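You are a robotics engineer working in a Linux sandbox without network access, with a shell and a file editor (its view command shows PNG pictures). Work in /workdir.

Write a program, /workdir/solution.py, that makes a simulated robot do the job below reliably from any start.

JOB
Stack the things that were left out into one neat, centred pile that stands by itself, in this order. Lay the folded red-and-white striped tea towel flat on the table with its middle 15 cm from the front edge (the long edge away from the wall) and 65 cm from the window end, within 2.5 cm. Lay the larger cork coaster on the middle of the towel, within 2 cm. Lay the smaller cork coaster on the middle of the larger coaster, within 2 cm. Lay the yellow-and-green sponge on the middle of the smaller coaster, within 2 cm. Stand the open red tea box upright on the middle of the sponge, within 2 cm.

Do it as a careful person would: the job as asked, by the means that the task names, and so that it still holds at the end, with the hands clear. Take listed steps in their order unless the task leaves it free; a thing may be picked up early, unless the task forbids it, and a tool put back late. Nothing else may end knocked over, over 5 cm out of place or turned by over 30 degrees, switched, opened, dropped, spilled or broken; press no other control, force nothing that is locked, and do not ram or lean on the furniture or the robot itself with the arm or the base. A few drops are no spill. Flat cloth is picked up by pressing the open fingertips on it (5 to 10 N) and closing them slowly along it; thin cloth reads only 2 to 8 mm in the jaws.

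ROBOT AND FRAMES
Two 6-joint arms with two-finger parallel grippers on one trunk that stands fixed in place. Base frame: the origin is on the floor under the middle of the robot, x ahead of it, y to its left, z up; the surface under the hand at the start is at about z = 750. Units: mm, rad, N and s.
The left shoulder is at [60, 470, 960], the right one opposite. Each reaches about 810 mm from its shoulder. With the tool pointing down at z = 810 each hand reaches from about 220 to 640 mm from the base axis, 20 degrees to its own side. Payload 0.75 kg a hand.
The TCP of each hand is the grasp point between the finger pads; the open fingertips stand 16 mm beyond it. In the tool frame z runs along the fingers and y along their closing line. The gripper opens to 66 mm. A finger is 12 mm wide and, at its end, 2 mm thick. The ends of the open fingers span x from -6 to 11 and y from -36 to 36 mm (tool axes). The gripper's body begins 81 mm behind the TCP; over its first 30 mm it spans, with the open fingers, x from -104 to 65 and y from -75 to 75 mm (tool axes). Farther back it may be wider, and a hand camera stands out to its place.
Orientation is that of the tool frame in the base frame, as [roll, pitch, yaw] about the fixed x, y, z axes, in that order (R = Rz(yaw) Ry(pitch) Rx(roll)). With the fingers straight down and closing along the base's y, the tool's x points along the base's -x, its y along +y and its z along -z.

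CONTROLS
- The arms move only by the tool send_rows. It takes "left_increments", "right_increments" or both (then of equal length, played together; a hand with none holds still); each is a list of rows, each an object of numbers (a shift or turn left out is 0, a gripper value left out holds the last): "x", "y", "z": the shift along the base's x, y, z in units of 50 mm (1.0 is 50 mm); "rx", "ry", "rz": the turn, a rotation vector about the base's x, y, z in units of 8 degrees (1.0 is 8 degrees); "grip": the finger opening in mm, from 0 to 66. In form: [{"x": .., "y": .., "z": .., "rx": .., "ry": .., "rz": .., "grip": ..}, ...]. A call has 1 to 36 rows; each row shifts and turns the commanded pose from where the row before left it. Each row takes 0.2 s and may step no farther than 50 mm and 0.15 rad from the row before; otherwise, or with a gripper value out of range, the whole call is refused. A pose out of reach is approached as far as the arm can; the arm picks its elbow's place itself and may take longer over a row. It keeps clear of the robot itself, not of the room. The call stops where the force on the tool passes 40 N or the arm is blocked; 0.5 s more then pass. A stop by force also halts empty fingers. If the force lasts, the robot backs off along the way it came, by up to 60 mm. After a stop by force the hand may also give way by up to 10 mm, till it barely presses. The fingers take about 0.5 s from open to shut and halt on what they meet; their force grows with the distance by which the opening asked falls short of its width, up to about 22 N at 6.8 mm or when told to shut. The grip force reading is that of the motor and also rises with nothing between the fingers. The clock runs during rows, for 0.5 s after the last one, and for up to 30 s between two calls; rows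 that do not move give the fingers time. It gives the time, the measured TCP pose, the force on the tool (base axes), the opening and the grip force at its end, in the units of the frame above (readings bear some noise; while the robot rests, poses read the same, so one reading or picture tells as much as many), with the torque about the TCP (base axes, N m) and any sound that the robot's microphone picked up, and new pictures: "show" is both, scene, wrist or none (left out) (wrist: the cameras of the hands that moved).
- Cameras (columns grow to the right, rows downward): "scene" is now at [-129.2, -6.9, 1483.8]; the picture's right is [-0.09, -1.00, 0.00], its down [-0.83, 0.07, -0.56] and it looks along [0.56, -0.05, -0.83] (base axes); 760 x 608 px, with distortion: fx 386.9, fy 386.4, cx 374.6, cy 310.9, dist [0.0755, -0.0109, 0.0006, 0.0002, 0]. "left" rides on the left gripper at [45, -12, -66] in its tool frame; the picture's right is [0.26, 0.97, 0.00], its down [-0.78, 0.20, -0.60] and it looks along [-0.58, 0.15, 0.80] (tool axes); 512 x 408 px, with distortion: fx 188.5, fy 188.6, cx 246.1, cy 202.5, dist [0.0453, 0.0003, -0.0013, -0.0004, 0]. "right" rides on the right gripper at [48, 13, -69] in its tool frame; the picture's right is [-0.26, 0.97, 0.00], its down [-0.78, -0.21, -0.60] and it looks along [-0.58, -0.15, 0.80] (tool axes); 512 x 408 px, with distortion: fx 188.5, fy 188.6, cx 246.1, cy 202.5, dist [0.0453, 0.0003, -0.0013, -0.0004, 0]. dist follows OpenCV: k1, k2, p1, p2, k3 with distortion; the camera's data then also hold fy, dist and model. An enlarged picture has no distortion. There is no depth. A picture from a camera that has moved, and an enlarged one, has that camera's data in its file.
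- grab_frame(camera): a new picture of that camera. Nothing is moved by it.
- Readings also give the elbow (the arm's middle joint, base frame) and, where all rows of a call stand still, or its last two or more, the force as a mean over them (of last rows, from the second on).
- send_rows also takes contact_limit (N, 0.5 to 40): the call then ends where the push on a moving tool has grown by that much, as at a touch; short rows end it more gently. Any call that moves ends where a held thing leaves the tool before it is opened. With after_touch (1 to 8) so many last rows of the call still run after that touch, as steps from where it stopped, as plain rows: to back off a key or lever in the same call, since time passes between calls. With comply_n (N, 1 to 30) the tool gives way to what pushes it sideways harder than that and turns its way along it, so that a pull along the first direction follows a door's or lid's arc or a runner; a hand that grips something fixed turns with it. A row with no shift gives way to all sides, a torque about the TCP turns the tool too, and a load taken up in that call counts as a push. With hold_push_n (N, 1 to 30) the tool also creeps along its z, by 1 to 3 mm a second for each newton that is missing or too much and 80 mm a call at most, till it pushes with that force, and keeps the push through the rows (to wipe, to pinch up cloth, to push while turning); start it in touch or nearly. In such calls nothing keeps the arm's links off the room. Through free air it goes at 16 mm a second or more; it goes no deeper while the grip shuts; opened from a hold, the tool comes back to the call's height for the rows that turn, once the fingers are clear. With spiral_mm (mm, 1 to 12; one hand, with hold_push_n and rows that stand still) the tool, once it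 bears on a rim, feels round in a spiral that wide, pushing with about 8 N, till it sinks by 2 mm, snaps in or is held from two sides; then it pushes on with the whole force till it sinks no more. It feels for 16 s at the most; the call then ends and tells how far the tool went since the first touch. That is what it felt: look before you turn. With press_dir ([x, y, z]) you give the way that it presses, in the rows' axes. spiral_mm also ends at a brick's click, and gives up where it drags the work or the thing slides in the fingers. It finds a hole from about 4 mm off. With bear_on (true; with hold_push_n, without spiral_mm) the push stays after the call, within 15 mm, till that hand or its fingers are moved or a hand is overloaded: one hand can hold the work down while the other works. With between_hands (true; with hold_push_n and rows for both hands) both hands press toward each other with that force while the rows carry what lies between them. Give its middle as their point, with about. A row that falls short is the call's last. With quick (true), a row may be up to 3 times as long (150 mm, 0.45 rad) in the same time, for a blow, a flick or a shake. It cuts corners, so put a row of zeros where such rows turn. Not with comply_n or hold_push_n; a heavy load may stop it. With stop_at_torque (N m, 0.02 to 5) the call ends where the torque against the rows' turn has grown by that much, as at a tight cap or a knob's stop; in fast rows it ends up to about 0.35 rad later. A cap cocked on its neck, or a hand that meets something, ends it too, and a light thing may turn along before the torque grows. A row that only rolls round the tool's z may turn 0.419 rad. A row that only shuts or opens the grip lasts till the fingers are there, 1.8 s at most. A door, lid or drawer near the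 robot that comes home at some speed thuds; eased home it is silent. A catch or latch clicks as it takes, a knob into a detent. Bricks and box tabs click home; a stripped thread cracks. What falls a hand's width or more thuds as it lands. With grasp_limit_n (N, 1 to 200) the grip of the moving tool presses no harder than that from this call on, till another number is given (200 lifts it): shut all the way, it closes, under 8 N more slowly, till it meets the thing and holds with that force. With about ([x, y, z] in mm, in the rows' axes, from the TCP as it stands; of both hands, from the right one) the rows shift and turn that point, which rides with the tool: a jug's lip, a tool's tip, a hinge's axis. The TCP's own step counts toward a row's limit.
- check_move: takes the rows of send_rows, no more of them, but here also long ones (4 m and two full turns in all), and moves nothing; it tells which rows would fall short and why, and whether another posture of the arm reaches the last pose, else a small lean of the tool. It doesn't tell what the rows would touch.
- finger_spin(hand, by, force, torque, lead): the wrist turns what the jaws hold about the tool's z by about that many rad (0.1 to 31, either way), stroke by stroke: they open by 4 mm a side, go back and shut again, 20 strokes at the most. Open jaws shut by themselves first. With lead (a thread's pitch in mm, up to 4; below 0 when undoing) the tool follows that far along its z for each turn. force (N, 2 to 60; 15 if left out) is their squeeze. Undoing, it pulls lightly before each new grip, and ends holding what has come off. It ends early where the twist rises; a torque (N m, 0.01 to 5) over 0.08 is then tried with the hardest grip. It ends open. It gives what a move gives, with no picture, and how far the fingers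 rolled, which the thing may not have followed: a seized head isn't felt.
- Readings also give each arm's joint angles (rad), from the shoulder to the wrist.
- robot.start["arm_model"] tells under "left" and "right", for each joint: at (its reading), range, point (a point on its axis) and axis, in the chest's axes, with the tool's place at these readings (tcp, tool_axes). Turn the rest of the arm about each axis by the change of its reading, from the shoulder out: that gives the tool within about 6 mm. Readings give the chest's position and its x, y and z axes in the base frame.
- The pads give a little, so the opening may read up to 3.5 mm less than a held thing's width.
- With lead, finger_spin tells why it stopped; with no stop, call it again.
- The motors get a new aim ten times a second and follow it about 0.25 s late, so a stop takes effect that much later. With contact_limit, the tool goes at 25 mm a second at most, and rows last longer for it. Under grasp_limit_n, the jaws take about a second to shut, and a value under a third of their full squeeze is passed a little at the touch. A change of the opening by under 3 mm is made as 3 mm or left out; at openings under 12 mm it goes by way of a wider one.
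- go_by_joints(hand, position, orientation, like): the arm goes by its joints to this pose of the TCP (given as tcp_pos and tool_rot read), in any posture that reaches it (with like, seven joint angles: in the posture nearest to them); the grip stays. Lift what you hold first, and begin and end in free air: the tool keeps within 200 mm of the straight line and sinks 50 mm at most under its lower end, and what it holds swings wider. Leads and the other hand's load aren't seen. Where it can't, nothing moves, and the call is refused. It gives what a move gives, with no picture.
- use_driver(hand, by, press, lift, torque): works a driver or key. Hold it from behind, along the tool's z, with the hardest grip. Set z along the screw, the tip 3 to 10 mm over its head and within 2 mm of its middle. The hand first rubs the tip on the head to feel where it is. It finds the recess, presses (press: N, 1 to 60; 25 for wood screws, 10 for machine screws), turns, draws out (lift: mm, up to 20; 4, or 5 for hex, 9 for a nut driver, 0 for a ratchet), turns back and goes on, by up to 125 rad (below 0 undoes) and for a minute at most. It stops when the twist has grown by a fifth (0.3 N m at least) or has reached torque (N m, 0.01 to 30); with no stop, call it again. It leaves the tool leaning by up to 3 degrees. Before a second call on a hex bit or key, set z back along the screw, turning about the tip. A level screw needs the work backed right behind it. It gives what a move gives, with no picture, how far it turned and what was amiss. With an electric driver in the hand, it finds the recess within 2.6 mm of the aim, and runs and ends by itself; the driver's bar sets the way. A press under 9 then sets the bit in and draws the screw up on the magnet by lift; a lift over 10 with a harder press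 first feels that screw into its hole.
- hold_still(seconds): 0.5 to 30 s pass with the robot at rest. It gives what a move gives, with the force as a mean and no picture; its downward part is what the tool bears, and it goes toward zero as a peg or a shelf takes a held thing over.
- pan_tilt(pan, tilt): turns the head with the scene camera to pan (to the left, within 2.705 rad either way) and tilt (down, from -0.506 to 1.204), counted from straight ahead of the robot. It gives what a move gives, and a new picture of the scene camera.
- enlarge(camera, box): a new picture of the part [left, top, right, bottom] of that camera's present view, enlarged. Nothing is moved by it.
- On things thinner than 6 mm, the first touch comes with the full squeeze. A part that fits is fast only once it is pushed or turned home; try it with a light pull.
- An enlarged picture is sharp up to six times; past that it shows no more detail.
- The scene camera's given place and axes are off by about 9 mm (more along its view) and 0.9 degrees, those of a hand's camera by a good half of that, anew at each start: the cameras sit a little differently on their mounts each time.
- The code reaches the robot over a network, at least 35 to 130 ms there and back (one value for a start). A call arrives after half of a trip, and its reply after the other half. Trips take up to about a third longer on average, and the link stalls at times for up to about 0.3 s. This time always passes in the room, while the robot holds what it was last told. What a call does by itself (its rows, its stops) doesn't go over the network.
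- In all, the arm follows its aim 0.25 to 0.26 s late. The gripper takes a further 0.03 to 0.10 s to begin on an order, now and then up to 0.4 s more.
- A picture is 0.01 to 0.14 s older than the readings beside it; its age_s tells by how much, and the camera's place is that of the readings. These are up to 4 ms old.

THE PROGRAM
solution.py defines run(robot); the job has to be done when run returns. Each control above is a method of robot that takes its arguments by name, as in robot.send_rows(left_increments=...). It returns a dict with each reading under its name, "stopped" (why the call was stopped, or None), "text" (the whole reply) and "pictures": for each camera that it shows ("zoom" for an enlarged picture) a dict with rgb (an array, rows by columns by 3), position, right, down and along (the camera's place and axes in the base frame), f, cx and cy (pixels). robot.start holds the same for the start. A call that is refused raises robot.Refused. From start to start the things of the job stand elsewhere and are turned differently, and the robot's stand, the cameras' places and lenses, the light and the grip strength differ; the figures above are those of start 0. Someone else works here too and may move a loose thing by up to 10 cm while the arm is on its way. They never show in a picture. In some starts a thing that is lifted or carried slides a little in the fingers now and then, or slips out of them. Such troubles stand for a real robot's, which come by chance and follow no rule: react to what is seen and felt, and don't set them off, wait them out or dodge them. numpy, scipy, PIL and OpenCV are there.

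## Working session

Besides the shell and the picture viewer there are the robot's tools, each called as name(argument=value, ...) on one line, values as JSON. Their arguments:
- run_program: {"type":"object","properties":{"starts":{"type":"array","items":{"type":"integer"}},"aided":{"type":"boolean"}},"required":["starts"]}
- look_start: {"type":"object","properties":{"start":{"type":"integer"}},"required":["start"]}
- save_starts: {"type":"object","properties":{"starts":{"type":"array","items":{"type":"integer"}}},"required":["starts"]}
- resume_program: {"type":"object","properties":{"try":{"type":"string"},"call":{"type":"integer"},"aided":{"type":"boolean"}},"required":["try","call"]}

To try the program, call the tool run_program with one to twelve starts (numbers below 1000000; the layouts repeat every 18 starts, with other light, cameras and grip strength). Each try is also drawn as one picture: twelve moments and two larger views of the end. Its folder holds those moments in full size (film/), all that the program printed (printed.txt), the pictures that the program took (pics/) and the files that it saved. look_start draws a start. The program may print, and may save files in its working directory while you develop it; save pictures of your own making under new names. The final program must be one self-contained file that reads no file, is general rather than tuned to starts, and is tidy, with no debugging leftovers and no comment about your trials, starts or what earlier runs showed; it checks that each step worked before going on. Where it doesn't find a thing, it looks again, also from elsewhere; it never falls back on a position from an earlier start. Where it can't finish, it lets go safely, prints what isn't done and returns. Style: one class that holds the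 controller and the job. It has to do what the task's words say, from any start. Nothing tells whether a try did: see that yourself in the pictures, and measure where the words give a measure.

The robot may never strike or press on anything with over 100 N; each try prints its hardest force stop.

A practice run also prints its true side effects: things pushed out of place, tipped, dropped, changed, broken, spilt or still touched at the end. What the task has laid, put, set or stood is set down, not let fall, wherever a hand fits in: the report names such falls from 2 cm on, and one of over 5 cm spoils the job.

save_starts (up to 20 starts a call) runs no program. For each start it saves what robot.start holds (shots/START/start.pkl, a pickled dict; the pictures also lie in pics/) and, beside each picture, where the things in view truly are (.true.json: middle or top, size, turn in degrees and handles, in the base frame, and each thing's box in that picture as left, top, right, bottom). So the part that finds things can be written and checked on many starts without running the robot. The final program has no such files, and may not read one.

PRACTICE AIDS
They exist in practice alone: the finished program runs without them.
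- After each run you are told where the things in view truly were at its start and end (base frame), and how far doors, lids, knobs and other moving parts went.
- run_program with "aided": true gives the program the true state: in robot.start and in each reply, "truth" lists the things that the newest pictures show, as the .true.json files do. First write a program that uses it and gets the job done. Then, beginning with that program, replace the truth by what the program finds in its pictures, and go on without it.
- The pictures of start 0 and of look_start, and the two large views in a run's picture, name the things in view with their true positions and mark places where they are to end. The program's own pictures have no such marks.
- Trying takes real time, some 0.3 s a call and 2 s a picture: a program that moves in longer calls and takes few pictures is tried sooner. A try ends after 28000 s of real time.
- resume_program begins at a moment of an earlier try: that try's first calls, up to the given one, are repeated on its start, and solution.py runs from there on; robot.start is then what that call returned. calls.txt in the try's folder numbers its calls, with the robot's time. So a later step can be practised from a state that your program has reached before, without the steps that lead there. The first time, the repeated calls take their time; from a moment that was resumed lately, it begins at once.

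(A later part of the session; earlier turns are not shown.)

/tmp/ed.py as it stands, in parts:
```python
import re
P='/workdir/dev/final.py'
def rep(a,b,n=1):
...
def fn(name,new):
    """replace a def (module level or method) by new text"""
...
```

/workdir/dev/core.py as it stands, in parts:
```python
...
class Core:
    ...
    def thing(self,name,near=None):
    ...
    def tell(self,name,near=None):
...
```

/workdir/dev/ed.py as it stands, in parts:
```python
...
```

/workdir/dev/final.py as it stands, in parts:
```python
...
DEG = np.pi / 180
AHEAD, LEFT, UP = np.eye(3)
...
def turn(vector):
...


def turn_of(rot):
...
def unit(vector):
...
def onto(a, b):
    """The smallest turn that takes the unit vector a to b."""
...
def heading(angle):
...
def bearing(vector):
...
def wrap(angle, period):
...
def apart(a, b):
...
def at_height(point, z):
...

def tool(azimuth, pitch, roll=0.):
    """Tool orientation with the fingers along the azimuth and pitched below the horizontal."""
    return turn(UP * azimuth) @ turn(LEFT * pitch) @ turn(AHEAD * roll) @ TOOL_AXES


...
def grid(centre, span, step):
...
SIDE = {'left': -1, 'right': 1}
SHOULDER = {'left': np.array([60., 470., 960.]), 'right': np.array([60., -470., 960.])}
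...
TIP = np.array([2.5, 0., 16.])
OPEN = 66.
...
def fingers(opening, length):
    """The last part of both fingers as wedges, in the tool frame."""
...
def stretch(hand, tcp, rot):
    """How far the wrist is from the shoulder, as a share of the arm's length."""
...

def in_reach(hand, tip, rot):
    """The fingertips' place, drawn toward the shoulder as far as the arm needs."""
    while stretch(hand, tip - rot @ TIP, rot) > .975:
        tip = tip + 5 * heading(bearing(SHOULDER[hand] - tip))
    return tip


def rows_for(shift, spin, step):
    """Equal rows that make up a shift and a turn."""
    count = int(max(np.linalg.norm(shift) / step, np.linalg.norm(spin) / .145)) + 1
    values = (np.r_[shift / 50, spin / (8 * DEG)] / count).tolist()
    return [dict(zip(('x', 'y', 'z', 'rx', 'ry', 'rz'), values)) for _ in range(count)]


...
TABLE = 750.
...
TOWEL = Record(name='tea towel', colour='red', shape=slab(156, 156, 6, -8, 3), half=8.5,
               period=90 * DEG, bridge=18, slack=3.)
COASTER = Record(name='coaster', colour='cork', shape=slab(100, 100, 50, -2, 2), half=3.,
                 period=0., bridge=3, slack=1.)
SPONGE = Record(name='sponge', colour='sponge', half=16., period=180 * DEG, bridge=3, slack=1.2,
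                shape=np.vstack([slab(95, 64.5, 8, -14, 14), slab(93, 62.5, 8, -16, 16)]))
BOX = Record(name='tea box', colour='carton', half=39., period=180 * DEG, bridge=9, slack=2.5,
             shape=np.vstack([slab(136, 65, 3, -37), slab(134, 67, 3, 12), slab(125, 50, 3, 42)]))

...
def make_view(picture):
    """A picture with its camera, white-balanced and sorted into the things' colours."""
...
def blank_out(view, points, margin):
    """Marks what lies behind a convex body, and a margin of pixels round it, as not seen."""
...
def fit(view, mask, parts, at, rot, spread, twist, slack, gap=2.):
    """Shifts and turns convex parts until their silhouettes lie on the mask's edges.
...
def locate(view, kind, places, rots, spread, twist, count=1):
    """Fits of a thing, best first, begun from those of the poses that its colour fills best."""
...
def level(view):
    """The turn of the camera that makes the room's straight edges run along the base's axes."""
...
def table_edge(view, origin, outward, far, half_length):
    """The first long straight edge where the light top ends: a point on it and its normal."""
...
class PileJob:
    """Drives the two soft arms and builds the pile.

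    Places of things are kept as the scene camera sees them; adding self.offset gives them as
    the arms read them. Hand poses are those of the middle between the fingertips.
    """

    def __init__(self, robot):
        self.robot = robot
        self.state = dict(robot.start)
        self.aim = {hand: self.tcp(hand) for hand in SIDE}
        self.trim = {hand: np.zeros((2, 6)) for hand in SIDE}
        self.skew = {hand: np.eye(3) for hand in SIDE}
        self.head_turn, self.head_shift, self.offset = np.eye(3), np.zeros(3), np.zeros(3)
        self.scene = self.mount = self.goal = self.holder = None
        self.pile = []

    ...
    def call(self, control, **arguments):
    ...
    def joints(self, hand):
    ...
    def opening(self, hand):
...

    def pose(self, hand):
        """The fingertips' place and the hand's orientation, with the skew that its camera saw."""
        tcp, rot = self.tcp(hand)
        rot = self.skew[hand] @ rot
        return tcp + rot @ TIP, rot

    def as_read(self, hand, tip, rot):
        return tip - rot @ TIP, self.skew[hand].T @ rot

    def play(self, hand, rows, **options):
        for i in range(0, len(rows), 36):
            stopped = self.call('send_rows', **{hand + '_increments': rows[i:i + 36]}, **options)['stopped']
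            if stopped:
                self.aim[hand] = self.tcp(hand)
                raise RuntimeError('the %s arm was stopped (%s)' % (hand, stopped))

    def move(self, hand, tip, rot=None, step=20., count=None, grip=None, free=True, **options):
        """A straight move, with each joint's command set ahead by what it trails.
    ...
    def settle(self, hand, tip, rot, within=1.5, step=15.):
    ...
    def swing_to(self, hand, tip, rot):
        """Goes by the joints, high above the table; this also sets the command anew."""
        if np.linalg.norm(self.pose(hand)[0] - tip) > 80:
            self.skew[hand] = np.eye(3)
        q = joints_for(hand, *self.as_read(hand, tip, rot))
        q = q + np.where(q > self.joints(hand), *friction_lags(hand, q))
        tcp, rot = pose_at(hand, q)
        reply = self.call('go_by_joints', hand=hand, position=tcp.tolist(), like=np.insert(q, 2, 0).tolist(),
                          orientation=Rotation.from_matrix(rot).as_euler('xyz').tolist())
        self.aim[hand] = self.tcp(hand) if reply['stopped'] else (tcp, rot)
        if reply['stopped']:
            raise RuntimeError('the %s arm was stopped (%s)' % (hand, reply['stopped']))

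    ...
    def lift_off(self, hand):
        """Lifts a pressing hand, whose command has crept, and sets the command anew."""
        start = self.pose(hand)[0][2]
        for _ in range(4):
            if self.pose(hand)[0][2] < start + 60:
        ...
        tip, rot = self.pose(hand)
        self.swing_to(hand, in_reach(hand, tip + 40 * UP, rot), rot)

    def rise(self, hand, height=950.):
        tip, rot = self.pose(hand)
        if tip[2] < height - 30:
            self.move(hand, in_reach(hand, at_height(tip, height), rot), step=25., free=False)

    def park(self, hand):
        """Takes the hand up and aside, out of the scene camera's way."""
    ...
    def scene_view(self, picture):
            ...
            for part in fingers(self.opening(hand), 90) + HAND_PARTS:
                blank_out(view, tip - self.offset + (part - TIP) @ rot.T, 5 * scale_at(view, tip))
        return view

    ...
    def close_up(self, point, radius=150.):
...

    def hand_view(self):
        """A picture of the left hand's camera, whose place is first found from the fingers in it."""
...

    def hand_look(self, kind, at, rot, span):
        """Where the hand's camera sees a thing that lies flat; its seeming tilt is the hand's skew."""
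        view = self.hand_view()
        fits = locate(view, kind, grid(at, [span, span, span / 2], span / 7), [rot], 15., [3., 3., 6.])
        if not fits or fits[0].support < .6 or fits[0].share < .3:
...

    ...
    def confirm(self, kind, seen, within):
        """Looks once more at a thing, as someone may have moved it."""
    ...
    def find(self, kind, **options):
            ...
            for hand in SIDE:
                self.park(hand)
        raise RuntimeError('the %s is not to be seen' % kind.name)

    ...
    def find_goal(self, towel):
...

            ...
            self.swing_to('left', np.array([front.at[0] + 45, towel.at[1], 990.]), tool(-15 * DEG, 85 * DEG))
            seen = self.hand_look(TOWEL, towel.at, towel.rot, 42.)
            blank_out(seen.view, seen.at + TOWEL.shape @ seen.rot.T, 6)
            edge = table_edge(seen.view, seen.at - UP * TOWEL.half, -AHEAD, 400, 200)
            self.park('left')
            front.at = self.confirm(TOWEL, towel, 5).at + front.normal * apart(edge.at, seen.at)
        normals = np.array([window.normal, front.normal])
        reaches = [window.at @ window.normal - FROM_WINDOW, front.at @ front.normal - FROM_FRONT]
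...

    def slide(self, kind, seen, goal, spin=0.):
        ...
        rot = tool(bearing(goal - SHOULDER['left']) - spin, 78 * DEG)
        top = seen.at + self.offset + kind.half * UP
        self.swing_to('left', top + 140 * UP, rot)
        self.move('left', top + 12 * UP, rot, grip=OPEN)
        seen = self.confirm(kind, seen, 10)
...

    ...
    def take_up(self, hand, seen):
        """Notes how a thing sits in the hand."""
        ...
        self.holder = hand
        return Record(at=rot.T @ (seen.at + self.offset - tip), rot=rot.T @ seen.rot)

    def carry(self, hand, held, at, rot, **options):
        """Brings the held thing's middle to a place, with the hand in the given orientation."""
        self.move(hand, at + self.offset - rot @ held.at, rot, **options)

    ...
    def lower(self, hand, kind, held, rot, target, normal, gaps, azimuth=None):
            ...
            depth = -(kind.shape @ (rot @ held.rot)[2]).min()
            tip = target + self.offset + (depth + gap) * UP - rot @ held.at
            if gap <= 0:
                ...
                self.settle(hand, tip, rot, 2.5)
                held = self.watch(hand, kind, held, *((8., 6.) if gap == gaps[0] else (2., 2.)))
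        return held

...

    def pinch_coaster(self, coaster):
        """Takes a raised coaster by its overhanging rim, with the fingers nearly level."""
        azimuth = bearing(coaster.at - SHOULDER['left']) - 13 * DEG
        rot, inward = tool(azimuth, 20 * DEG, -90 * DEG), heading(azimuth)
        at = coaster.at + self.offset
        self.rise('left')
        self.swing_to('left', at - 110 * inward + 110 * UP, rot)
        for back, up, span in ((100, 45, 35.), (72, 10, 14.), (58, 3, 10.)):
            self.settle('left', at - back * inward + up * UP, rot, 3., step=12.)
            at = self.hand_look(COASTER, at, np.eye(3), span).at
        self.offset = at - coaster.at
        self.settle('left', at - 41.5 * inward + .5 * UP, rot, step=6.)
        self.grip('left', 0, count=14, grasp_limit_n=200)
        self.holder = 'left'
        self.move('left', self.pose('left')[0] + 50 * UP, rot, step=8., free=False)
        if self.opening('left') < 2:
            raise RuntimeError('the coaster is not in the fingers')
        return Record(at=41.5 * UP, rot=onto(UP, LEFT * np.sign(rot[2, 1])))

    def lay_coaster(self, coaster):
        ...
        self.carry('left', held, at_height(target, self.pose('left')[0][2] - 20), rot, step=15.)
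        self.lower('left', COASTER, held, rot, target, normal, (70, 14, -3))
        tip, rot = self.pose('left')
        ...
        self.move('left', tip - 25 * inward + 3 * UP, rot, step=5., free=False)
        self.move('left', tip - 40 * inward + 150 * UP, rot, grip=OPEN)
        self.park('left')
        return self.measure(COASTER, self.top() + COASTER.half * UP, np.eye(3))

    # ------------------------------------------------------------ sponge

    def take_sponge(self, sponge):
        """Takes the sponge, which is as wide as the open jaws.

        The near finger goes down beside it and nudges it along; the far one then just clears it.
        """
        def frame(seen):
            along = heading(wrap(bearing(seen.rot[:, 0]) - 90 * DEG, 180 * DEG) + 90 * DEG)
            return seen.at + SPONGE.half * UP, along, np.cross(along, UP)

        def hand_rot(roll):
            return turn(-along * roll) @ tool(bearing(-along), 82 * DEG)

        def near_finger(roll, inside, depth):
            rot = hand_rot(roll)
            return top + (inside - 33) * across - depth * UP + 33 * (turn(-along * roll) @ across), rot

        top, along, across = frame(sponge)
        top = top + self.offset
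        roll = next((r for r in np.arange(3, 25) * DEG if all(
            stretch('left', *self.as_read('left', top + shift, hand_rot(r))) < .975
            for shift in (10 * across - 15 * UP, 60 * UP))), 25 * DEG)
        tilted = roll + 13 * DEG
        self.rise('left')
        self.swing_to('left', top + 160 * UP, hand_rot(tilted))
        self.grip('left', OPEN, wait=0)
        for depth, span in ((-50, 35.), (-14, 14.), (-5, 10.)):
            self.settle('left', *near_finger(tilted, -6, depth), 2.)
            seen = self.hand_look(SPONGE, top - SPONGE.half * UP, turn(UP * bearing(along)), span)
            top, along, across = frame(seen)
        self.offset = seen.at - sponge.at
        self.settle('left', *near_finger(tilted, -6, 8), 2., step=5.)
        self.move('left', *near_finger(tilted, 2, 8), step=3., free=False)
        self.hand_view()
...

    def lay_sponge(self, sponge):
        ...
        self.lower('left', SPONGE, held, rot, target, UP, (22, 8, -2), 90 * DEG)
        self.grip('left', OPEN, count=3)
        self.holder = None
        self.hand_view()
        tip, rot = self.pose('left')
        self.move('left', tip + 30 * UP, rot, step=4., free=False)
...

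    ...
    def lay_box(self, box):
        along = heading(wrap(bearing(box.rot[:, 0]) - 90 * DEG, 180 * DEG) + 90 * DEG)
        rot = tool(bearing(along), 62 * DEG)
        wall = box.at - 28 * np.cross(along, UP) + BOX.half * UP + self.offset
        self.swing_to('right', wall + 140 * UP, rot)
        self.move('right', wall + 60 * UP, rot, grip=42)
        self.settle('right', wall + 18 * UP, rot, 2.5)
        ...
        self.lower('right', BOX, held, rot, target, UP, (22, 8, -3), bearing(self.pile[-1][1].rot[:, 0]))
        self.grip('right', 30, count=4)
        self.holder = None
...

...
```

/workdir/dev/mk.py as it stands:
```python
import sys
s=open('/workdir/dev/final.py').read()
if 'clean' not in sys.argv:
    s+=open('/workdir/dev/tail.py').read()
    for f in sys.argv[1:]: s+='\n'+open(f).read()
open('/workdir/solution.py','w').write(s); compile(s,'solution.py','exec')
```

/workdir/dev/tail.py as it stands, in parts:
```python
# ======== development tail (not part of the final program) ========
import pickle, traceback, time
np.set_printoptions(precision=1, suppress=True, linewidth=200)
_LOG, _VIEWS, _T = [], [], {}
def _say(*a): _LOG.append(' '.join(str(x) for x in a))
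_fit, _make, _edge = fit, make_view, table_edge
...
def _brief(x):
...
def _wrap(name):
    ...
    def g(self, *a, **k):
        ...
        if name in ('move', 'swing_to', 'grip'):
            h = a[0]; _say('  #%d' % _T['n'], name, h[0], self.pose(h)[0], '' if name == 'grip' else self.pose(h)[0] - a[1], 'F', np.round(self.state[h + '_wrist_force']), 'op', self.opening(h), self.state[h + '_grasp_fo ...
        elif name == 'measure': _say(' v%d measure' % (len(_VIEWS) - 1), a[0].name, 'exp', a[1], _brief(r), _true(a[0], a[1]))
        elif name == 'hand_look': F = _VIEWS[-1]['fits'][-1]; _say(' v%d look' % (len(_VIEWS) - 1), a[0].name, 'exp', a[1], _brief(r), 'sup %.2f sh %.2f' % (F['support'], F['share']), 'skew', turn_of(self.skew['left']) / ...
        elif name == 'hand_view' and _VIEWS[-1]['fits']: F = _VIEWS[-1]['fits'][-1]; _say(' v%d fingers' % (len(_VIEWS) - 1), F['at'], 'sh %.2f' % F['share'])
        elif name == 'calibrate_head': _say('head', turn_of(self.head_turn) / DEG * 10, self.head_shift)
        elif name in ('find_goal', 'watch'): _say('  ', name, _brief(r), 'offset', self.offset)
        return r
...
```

View /workdir/pics/s.png

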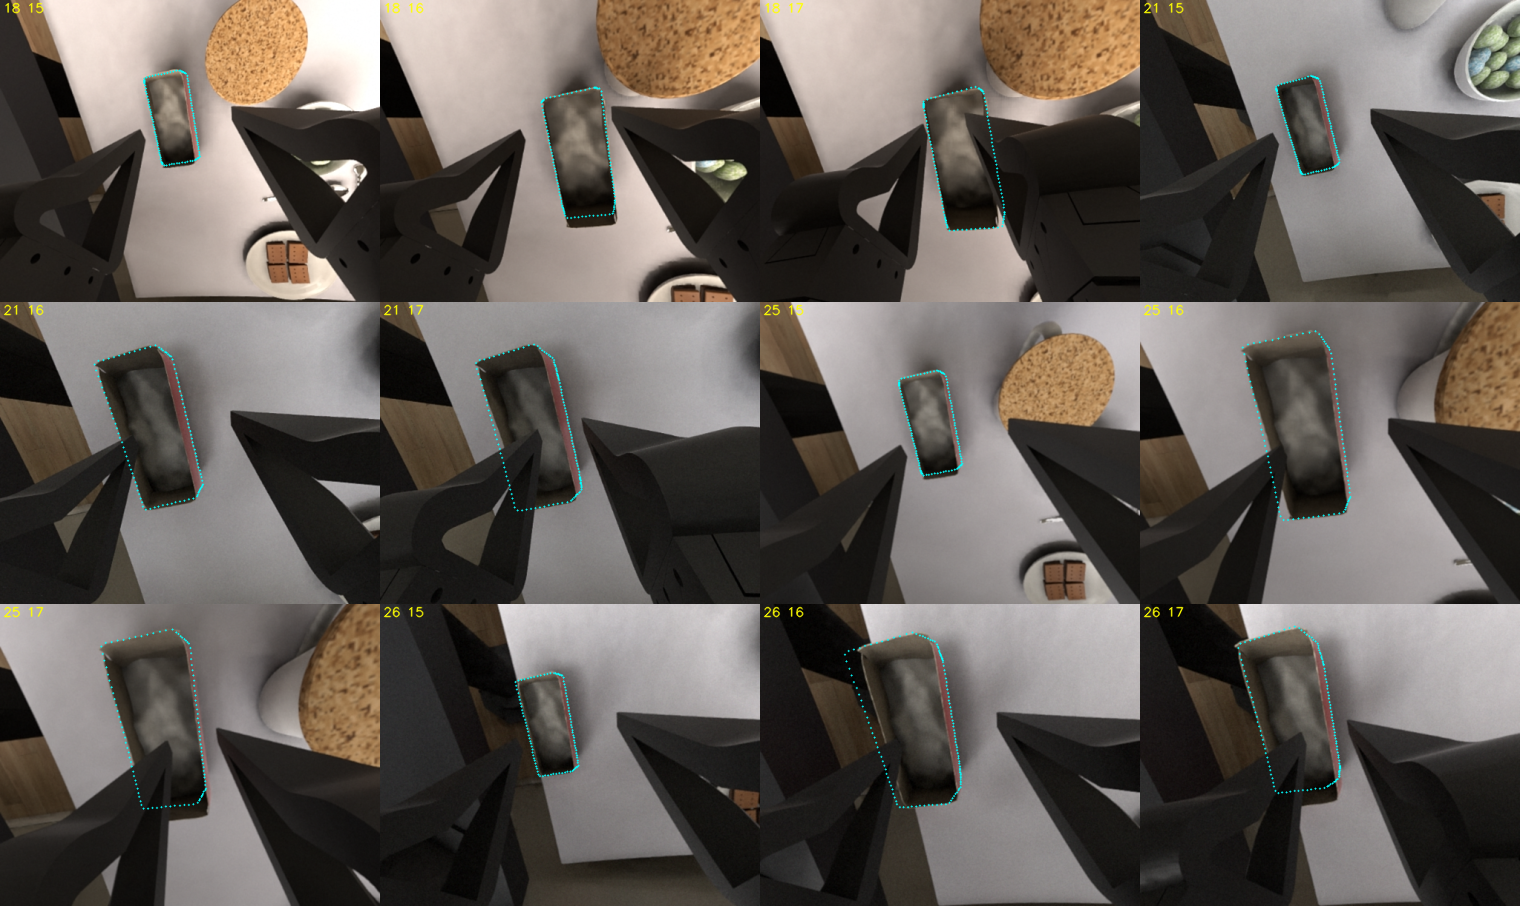

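```bash
cd /workdir
cat > /tmp/e1.py <<'EOF'
import sys; sys.path.insert(0,'/workdir/dev')
from ed import *
rep('''        self.head_turn, self.head_shift, self.offset = np.eye(3), np.zeros(3), np.zeros(3)
        self.scene = self.mount = self.goal = self.holder = None
''','''        self.offset = {hand: np.zeros(3) for hand in SIDE}
        self.mount = {hand: Record(share=0.) for hand in SIDE}
        self.head_turn, self.head_shift = np.eye(3), np.zeros(3)
        self.scene = self.goal = self.holder = None
''')
rep('''    Places of things are kept as the scene camera sees them; adding self.offset gives them as
    the arms read them. Hand poses are those of the middle between the fingertips.
''','''    All places are kept as the scene camera sees them. Hand poses are those of the middle between
    the fingertips; offset and skew tell how a hand's readings differ from that, as last seen.
''')
fn('pose','''
    def pose(self, hand):
        tcp, rot = self.tcp(hand)
        rot = self.skew[hand] @ rot
        return tcp + rot @ TIP - self.offset[hand], rot
''')
fn('as_read','''
    def as_read(self, hand, tip, rot):
        return tip - rot @ TIP + self.offset[hand], self.skew[hand].T @ rot

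    def in_reach(self, hand, tip, rot):
        """The place, drawn toward the shoulder as far as the arm needs."""
        while stretch(hand, *self.as_read(hand, tip, rot)) > .975:
            tip = tip + 5 * unit(SHOULDER[hand] - tip)
        return tip
''')
s=open(P).read(); i=s.index('def in_reach(hand'); j=s.index('def rows_for'); open(P,'w').write(s[:i]+s[j:])
rep('in_reach(hand, tip + 40','self.in_reach(hand, tip + 40')
rep('in_reach(hand, at_height','self.in_reach(hand, at_height')
rep('''        if np.linalg.norm(self.pose(hand)[0] - tip) > 80:
            self.skew[hand] = np.eye(3)
''','''        if np.linalg.norm(turn_of(rot @ self.pose(hand)[1].T)) > 30 * DEG:
            self.skew[hand], self.offset[hand] = np.eye(3), np.zeros(3)
''')
rep('blank_out(view, tip - self.offset + (part - TIP) @ rot.T','blank_out(view, tip + (part - TIP) @ rot.T')
fn('grip','''
    def grip(self, hand, *widths, wait=3, **options):
        self.play(hand, [{'grip': float(width)} for width in widths] + [{}] * wait, **options)
''')
fn('hand_view','''
    def hand_view(self, hand):
        """A picture of a hand's camera, whose place on the hand is found from the fingers in it."""
        view = make_view(self.call('grab_frame', camera=hand)['pictures'][hand])
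        tcp, rot = self.tcp(hand)
        view.position, view.axes = rot.T @ (view.position - tcp), rot.T @ view.axes
        if self.mount[hand].share < .6:
            seen = Record(at=np.zeros(3))
            for _ in range(2):
                seen = fit(view, view.colours['finger'].astype(np.float32), fingers(self.opening(hand), 30),
                           seen.at, np.eye(3), 6., .3, .5, gap=1.)
            self.mount[hand] = max(seen, self.mount[hand], key=lambda found: found.share)
        mount = self.mount[hand]
        view.position, view.axes = mount.rot.T @ (view.position - mount.at), mount.rot.T @ view.axes
        for finger in fingers(self.opening(hand), 60):
            blank_out(view, finger, 3 if mount.share > .45 else 12)
        tip, rot = self.pose(hand)
        view.position, view.axes = tip + rot @ (view.position - TIP), rot @ view.axes
        return view
''')
fn('hand_look','''
    def hand_look(self, hand, kind, thing, span):
        """Finds a level thing with a hand's camera and learns from it where the hand really is."""
        view = self.hand_view(hand)
        places = grid(thing.at, [span, span, span / 2], span / 7)
        fits = locate(view, kind, places, [thing.rot], 15., [3., 3., 6.])
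        if not fits or fits[0].support < .6 or fits[0].share < .3:
            raise RuntimeError('the %s is not where it was' % kind.name)
        seen, (tip, rot) = fits[0], self.pose(hand)
        fix = thing.rot @ seen.rot.T if kind.period else onto(seen.rot[:, 2], UP)
        self.skew[hand] = fix @ self.skew[hand]
        self.offset[hand] = self.offset[hand] + self.pose(hand)[0] - thing.at - fix @ (tip - seen.at)
        view.position, view.axes = thing.at + fix @ (view.position - seen.at), fix @ view.axes
        return view
''')
fn('measure','''
    def measure(self, kind, at, rot, span=30., rise=.5, tilt=(.2, .2), least=.35):
        """Where the scene camera sees a thing near a pose, or None; rise and tilt are its freedom."""
        view = self.close_up(at)
        for under, seen in self.pile:
            if under is kind and seen.at[2] < at[2] - 2:
                blank_out(view, seen.at + kind.shape @ seen.rot.T, 3)
        rots = [turn(UP * angle) @ rot for angle in DEG * np.array([0, -10, 10] if kind.period else [0])]
        fits = locate(view, kind, grid(at, [span, span, 0], 4.), rots, [20., 20., rise], [*tilt, 10.])
        return fits[0] if fits and fits[0].share > least else None
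''')
rep('''            seen = self.hand_look(TOWEL, towel.at, towel.rot, 42.)
            blank_out(seen.view, seen.at + TOWEL.shape @ seen.rot.T, 6)
            edge = table_edge(seen.view, seen.at - UP * TOWEL.half, -AHEAD, 400, 200)
            self.park('left')
            front.at = self.confirm(TOWEL, towel, 5).at + front.normal * apart(edge.at, seen.at)
''','''            view = self.hand_look('left', TOWEL, towel, 42.)
            blank_out(view, towel.at + TOWEL.shape @ towel.rot.T, 6)
            front.at = table_edge(view, at_height(towel.at, TABLE), -AHEAD, 400, 200).at
            self.skew['left'], self.offset['left'] = np.eye(3), np.zeros(3)
            self.park('left')
            self.confirm(TOWEL, towel, 5)
''')
rep('top = seen.at + self.offset + kind.half * UP','top = seen.at + kind.half * UP')
rep("self.move('left', top + 12 * UP, rot, grip=OPEN)","self.move('left', top + 15 * UP, rot, grip=OPEN)")
rep('rot.T @ (seen.at + self.offset - tip)','rot.T @ (seen.at - tip)')
rep('self.move(hand, at + self.offset - rot @ held.at','self.move(hand, at - rot @ held.at')
fn('watch','''
    def watch(self, hand, kind, held, freedom=1.):
        """How the thing sits in the hand now, as far as the scene camera can tell."""
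        tip, rot = self.pose(hand)
        rise, *tilt = freedom * np.array(kind.play)
        seen = self.measure(kind, tip + rot @ held.at, rot @ held.rot, 28., rise, tilt, least=.3)
        return self.take_up(hand, seen) if seen else held
''')
rep('tip = target + self.offset + (depth','tip = target + (depth')
rep('held = self.watch(hand, kind, held, *((8., 6.) if gap == gaps[0] else (2., 2.)))','held = self.watch(hand, kind, held, 1. if gap == gaps[0] else .3)')
rep("period=0., bridge=3, slack=1.)","period=0., bridge=3, slack=1., play=(8, 6, 6))")
rep("bridge=3, slack=1.2,\n","bridge=3, slack=1.2, play=(4, 5, 3),\n")
rep("bridge=9, slack=2.5,\n","bridge=9, slack=2.5, play=(2, 4, .7),\n")
fn('pinch_coaster','''
    def pinch_coaster(self, coaster):
        """Takes a raised coaster by its overhanging rim, with the fingers nearly level."""
        azimuth = bearing(coaster.at - SHOULDER['left']) - 13 * DEG
        rot, inward = tool(azimuth, 20 * DEG, -90 * DEG), heading(azimuth)
        self.swing_to('left', coaster.at - 110 * inward + 110 * UP, rot)
        for back, up, span in ((105, 50, 42.), (72, 10, 14.), (58, 3, 10.)):
            self.settle('left', coaster.at - back * inward + up * UP, rot, span / 4, step=12.)
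            self.hand_look('left', COASTER, coaster, span)
        self.settle('left', coaster.at - 41.5 * inward + .5 * UP, rot, 2., step=6.)
        self.grip('left', 50, 38, 28, 20, 14, 0, wait=4, grasp_limit_n=200)
        self.holder = 'left'
        self.move('left', self.pose('left')[0] + 50 * UP, rot, step=8., free=False)
        if self.opening('left') < 2:
            raise RuntimeError('the coaster is not in the fingers')
        return Record(at=41.5 * UP, rot=onto(UP, LEFT * np.sign(rot[2, 1])))
''')
rep('''(70, 14, -3))''','''(90, 14, -3))''')
rep('''        self.move('left', tip - 40 * inward + 150 * UP, rot, grip=OPEN)
        self.park('left')
        return self.measure(COASTER, self.top() + COASTER.half * UP, np.eye(3))
''','''        self.move('left', tip - 35 * inward + 70 * UP, rot, grip=OPEN)
        self.swing_to('left', tip - 35 * inward + 170 * UP, tool(-50 * DEG, 50 * DEG, -90 * DEG))
        self.park('left')
        at = self.top() + COASTER.half * UP
        seen = self.measure(COASTER, at, np.eye(3), least=.2)
        if not seen and self.pile[-1][0] is COASTER:
            seen = self.measure(COASTER, self.pile[-1][1].at, np.eye(3), least=.8)
            return seen and Record(at=at_height(seen.at, at[2]), rot=seen.rot)
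        return seen
''')
fn('take_sponge','''
    def take_sponge(self, sponge):
        """Takes the sponge, which is as wide as the open jaws.

        The near finger goes down beside it and nudges it along; the far one then just clears it.
        """
        def hand_rot(roll):
            return turn(-along * roll) @ tool(bearing(-along), 82 * DEG)

        def near_finger(roll, inside, depth):
            return top + (inside - 33) * across - depth * UP + 33 * (turn(-along * roll) @ across), hand_rot(roll)

        along = lengthwise(sponge)
        top, across = sponge.at + SPONGE.half * UP, np.cross(along, UP)
        roll = next((r for r in np.arange(3, 25) * DEG if all(
            stretch('left', top + shift - hand_rot(r) @ TIP, hand_rot(r)) < .965
            for shift in (10 * across - 15 * UP, 60 * UP))), 25 * DEG)
        tilted = roll + 13 * DEG
        self.swing_to('left', top + 160 * UP, hand_rot(tilted))
        self.grip('left', OPEN, wait=0)
        for depth, span in ((-50, 42.), (-14, 14.), (-5, 10.)):
            self.settle('left', *near_finger(tilted, -6, depth), span / 4)
            self.hand_look('left', SPONGE, sponge, span)
        self.settle('left', *near_finger(tilted, -6, 8), 2., step=5.)
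        self.move('left', *near_finger(tilted, 2, 8), step=3., free=False)
        self.move('left', *near_finger(roll, 6, 9), count=12, free=False)
        self.move('left', *near_finger(roll, 7, 18), step=3., free=False)
        sponge = Record(at=sponge.at + 7 * across, rot=sponge.rot)
        self.hand_look('left', SPONGE, sponge, 10.)
        self.grip('left', 62, 58, 54)
        return self.take_up('left', sponge)
''')
rep('''        self.grip('left', OPEN, count=3)
        self.holder = None
        self.hand_view()
''','''        self.grip('left', 58, 62, OPEN)
        self.holder = None
''')
rep('''        self.hand_view()
        self.park''','''        self.park''')
rep('''        along = heading(wrap(bearing(box.rot[:, 0]) - 90 * DEG, 180 * DEG) + 90 * DEG)
        rot = tool(bearing(along), 62 * DEG)
        wall = box.at - 28 * np.cross(along, UP) + BOX.half * UP + self.offset
        self.swing_to('right', wall + 140 * UP, rot)
''','''        along = lengthwise(box)
        rot = tool(bearing(along), 62 * DEG)
        wall = box.at - 28 * np.cross(along, UP) + BOX.half * UP
        self.swing_to('right', self.top() + [-10, -70, 150], rot)
        self.move('right', self.top() + [0, -25, 70], rot)
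        self.hand_look('right', *self.pile[-1], 42.)
        self.move('right', self.top() + [-10, -70, 150], rot)
        self.move('right', wall + 100 * UP, rot, step=30.)
''')
rep("self.grip('right', 30, count=4)","self.grip('right', 16, 23, 30)")
rep('''def tool(azimuth''','''def lengthwise(thing):
    """The way along a thing's length that points to the left."""
    return heading(wrap(bearing(thing.rot[:, 0]) - 90 * DEG, 180 * DEG) + 90 * DEG)


def tool(azimuth''')
EOF
python3 /tmp/e1.py
python3 - <<'EOF'
s=open('/workdir/dev/tail.py').read()
i=s.index("        elif name == 'hand_look'"); j=s.index("        elif name == 'calibrate_head'")
s=s[:i]+'''        elif name == 'hand_look': F = _VIEWS[-1]['fits'][-1]; _say(' v%d look' % (len(_VIEWS) - 1), a[1].name, 'off', self.offset[a[0]], 'skew', turn_of(self.skew[a[0]]) / DEG, 'sup %.2f sh %.2f' % (F['support'], F['share']), 'mount %.2f' % self.mount[a[0]].share, self.mount[a[0]].at)
'''+s[j:]
s=s.replace("_brief(r), 'offset', self.offset)","_brief(r))").replace("def _say(*a): _LOG.append(' '.join(str(x) for x in a))","def _say(*a): _LOG.append(re.sub(r'\\[ +', '[', re.sub(' +', ' ', ' '.join(str(x) for x in a))))").replace('import pickle,','import re, pickle,')
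s=s.replace("'op', self.opening(h), self.state[h + '_grasp_force'], np.round(self.joints(h) / DEG).astype(int))","'op', self.opening(h), self.state[h + '_grasp_force'], np.round(self.joints(h) / DEG).astype(int))")
open('/workdir/dev/tail.py','w').write(s)
EOF
grep -n "self.offset" dev/final.py; python3 dev/mk.py
cat > dev/res.py <<'EOF'
# python3 dev/res.py RUNPREFIX : end errors from views' truth
import sys,glob,pickle,numpy as np,re
for d in sorted(sum((glob.glob(f'/workdir/runs/{a}*') for a in sys.argv[1:]),[])):
    L=open(d+'/log.txt').read().split('\n')
    print(d.split('/')[-1], [l[:110] for l in L if l.startswith(('!!',' STOP',' SOUND'))], L[-2])
EOF
ls runs/012_start0
```

```text
364:        self.offset = {hand: np.zeros(3) for hand in SIDE}
390:        return tcp + rot @ TIP - self.offset[hand], rot
393:        return tip - rot @ TIP + self.offset[hand], self.skew[hand].T @ rot
450:            self.skew[hand], self.offset[hand] = np.eye(3), np.zeros(3)
534:        self.offset[hand] = self.offset[hand] + self.pose(hand)[0] - thing.at - fix @ (tip - seen.at)
599:            self.skew['left'], self.offset['left'] = np.eye(3), np.zeros(3)
calls.txt
film
film.png
log.txt
pics
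printed.txt
solution.py
views.pkl
```

run_program(starts=[9,15,6,13], aided=true)

```text
start 9: the program ran to its end; ended at 143 s after 103 calls; force stops 0; side effects: sponge is still touched; picture: runs/013_start9/film.png
truly, at the start (base frame, mm): folded tea towel middle [412.0, 314.0, 758.0], turned -76.0 degrees; table top [680.0, 150.0, 750.0], turned -90.0 degrees; coaster middle [600.0, -100.0, 848.0], turned -90.0 degrees; coaster middle [650.0, 70.0, 853.0], turned -90.0 degrees; sponge middle [581.0, 247.0, 766.0]; tea box middle [335.0, -327.0, 789.0], turned -90.0 degrees; mug middle [610.0, -82.0, 797.0], turned 90.0 degrees; milk jug middle [668.0, 70.0, 800.0], turned 0.0 degrees; blue ice cream ball middle [663.0, -220.0, 779.0], turned -10.0 degrees; green ice cream ball middle [681.0, -188.0, 779.0], turned -50.0 degrees; blue ice cream ball middle [680.0, -208.0, 767.0], turned 110.0 degrees
truly, at the end (base frame, mm): folded tea towel middle [443.0, 50.0, 758.0], turned -89.0 degrees; table top [680.0, 150.0, 750.0], turned -90.0 degrees; coaster middle [439.0, 49.0, 770.0], turned -77.0 degrees; coaster middle [444.0, 44.0, 776.0], turned -94.0 degrees; sponge middle [320.0, 430.0, 1039.0]; tea box middle [335.0, -327.0, 789.0], turned -90.0 degrees; window handle middle [296.0, -699.0, 1287.0], turned to 0.0 degrees (shut 0.0, open 90.0); mug middle [620.0, 445.0, 797.0], turned 110.0 degrees; paper straw middle [595.0, 680.0, 858.0], turned 145.0 degrees; tall glass middle [640.0, 550.0, 825.0], turned -90.0 degrees
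truly, parts that move: window handle turns from 0 (shut) to 90 (open) degrees: 0 at the start, 0 to 0 on the way, 0 at the end
Trying again: the sponge is not on the pile
Trying again: the sponge is not to be seen
Trying again: the sponge is not to be seen
ileJob.run)(job)
         ~~~~~~~~~~~~~~~~~~~~~~~~~~~~~~~~~~~~~~~~~~~~~~~~~~~~~~~~~~^^^^^
  File "solution.py", line 820, in run
    self.attempt(SPONGE, lambda: self.lay_sponge(self.find(SPONGE)))
    ~~~~~~~~~~~~^^^^^^^^^^^^^^^^^^^^^^^^^^^^^^^^^^^^^^^^^^^^^^^^^^^^
  File "solution.py", line 810, in attempt
    raise RuntimeError('gave up on the ' + kind.name)
RuntimeError: gave up on the sponge

start 15: the program ran to its end; ended at 197 s after 132 calls; force stops 0; side effects: none; picture: runs/013_start15/film.png
truly, at the start (base frame, mm): folded tea towel middle [378.0, 381.0, 758.0], turned 174.0 degrees; table top [680.0, 150.0, 750.0], turned -90.0 degrees; coaster middle [600.0, -100.0, 848.0], turned -90.0 degrees; coaster middle [650.0, 70.0, 853.0], turned -90.0 degrees; sponge middle [558.0, 227.0, 766.0]; tea box middle [349.0, -275.0, 789.0], turned -90.0 degrees; mug middle [620.0, 445.0, 797.0], turned 110.0 degrees; mug middle [610.0, -82.0, 797.0], turned 90.0 degrees; milk jug middle [668.0, 70.0, 800.0], turned 0.0 degrees; tall glass middle [640.0, 550.0, 825.0], turned -90.0 degrees; opened yoghurt bottle middle [765.0, 350.0, 799.0], turned 80.0 degrees; blue ice cream ball middle [663.0, -220.0, 779.0], turned -10.0 degrees; green ice cream ball middle [681.0, -188.0, 779.0], turned -50.0 degrees; paper straw middle [622.0, 631.0, 858.0], turned -84.0 degrees; blue ice cream ball middle [680.0, -208.0, 767.0], turned 110.0 degrees
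truly, at the end (base frame, mm): folded tea towel middle [443.0, 60.0, 758.0], turned 179.0 degrees; table top [680.0, 150.0, 750.0], turned -90.0 degrees; coaster middle [441.0, 58.0, 769.0], turned -79.0 degrees; coaster middle [441.0, 53.0, 775.0], turned -94.0 degrees; sponge middle [441.0, 54.0, 794.0]; tea box middle [442.0, 52.0, 849.0], turned -93.0 degrees; mug middle [620.0, 445.0, 797.0], turned 110.0 degrees; paper straw middle [595.0, 680.0, 858.0], turned 145.0 degrees; tall glass middle [640.0, 550.0, 825.0], turned -90.0 degrees

start 6: the program ran to its end; ended at 180 s after 120 calls; force stops 0; side effects: none; picture: runs/013_start6/film.png
truly, at the start (base frame, mm): folded tea towel middle [352.0, 271.0, 758.0], turned 10.0 degrees; table top [630.0, 150.0, 750.0], turned -90.0 degrees; coaster middle [550.0, -100.0, 848.0], turned -90.0 degrees; coaster middle [600.0, 70.0, 853.0], turned -90.0 degrees; sponge middle [564.0, 308.0, 766.0]; tea box middle [308.0, -153.0, 789.0], turned -90.0 degrees; mug middle [560.0, -82.0, 797.0], turned 90.0 degrees; blue ice cream ball middle [613.0, -220.0, 779.0], turned -10.0 degrees; green ice cream ball middle [631.0, -188.0, 779.0], turned -50.0 degrees; milk jug middle [618.0, 70.0, 800.0], turned 0.0 degrees; blue ice cream ball middle [630.0, -208.0, 767.0], turned 110.0 degrees; small bowl middle [650.0, -220.0, 773.0], turned -90.0 degrees; green ice cream ball middle [668.0, -188.0, 779.0], turned -90.0 degrees; green ice cream ball middle [650.0, -220.0, 767.0], turned -90.0 degrees; green ice cream ball middle [649.0, -245.0, 767.0], turned -50.0 degrees; green ice cream ball middle [671.0, -208.0, 767.0], turned 30.0 degrees
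truly, at the end (base frame, mm): folded tea towel middle [378.0, 57.0, 758.0], turned 1.0 degrees; table top [630.0, 150.0, 750.0], turned -90.0 degrees; coaster middle [377.0, 61.0, 769.0], turned -77.0 degrees; coaster middle [375.0, 57.0, 775.0], turned -90.0 degrees; sponge middle [376.0, 57.0, 794.0]; tea box middle [375.0, 52.0, 849.0], turned -92.0 degrees; mug middle [570.0, 445.0, 797.0], turned 110.0 degrees; tall glass middle [590.0, 550.0, 825.0], turned -90.0 degrees; cocoa biscuit middle [605.0, -459.0, 761.0], turned -90.0 degrees; pint glass middle [569.0, 661.0, 825.0], turned -90.0 degrees; cocoa biscuit middle [605.0, -511.0, 761.0], turned -86.0 degrees; paper straw middle [592.0, 682.0, 858.0], turned 48.0 degrees; side plate middle [625.0, -485.0, 760.0], turned -90.0 degrees; cocoa biscuit middle [645.0, -459.0, 761.0], turned -94.0 degrees
truly, parts that move: window handle turns from 0 (shut) to 90 (open) degrees: 0 at the start, 0 to 0 on the way, 0 at the end; syrup pump slides from 0 (shut) to 13 (open) mm: -0 at the start, -0 to -0 on the way, -0 at the end

start 13: the program ran to its end; ended at 298 s after 210 calls; force stops 0; side effects: sponge tipped; sponge was dropped, not set down; sponge was let fall 14 cm into its place; picture: runs/013_start13/film.png
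truly, at the start (base frame, mm): folded tea towel middle [404.0, 159.0, 758.0], turned 0.0 degrees; table top [630.0, 150.0, 750.0], turned -90.0 degrees; coaster middle [550.0, -100.0, 848.0], turned -90.0 degrees; coaster middle [600.0, 70.0, 853.0], turned -90.0 degrees; sponge middle [597.0, 293.0, 766.0]; tea box middle [320.0, -222.0, 789.0], turned -90.0 degrees; mug middle [560.0, -82.0, 797.0], turned 90.0 degrees; milk jug middle [618.0, 70.0, 800.0], turned 0.0 degrees
truly, at the end (base frame, mm): folded tea towel middle [397.0, 56.0, 758.0], turned 0.0 degrees; table top [630.0, 150.0, 750.0], turned -90.0 degrees; coaster middle [396.0, 56.0, 769.0], turned -76.0 degrees; coaster middle [402.0, 50.0, 775.0], turned -95.0 degrees; sponge middle [401.0, 52.0, 794.0]; tea box middle [403.0, 55.0, 849.0], turned -88.0 degrees; mug middle [570.0, 445.0, 797.0], turned 110.0 degrees; tall glass middle [590.0, 550.0, 825.0], turned -90.0 degrees; cocoa biscuit middle [605.0, -459.0, 761.0], turned -90.0 degrees; cocoa biscuit middle [605.0, -511.0, 761.0], turned -86.0 degrees; pint glass middle [570.0, 661.0, 825.0], turned -90.0 degrees; paper straw middle [598.0, 671.0, 858.0], turned 15.0 degrees; paper straw middle [592.0, 682.0, 858.0], turned 48.0 degrees; side plate middle [625.0, -485.0, 760.0], turned -90.0 degrees; cocoa biscuit middle [645.0, -459.0, 761.0], turned -94.0 degrees
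truly, parts that move: window handle turns from 0 (shut) to 90 (open) degrees: 0 at the start, 0 to 0 on the way, 0 at the end; syrup pump slides from 0 (shut) to 13 (open) mm: -0 at the start, -0 to -0 on the way, -0 at the end; cold key of the frother slides from 0 (shut) to 2 (open) mm: -0 at the start, -0 to -0 on the way, -0 at the end
Trying again: the sponge is not on the pile
Trying again: the sponge is not on the pile
```

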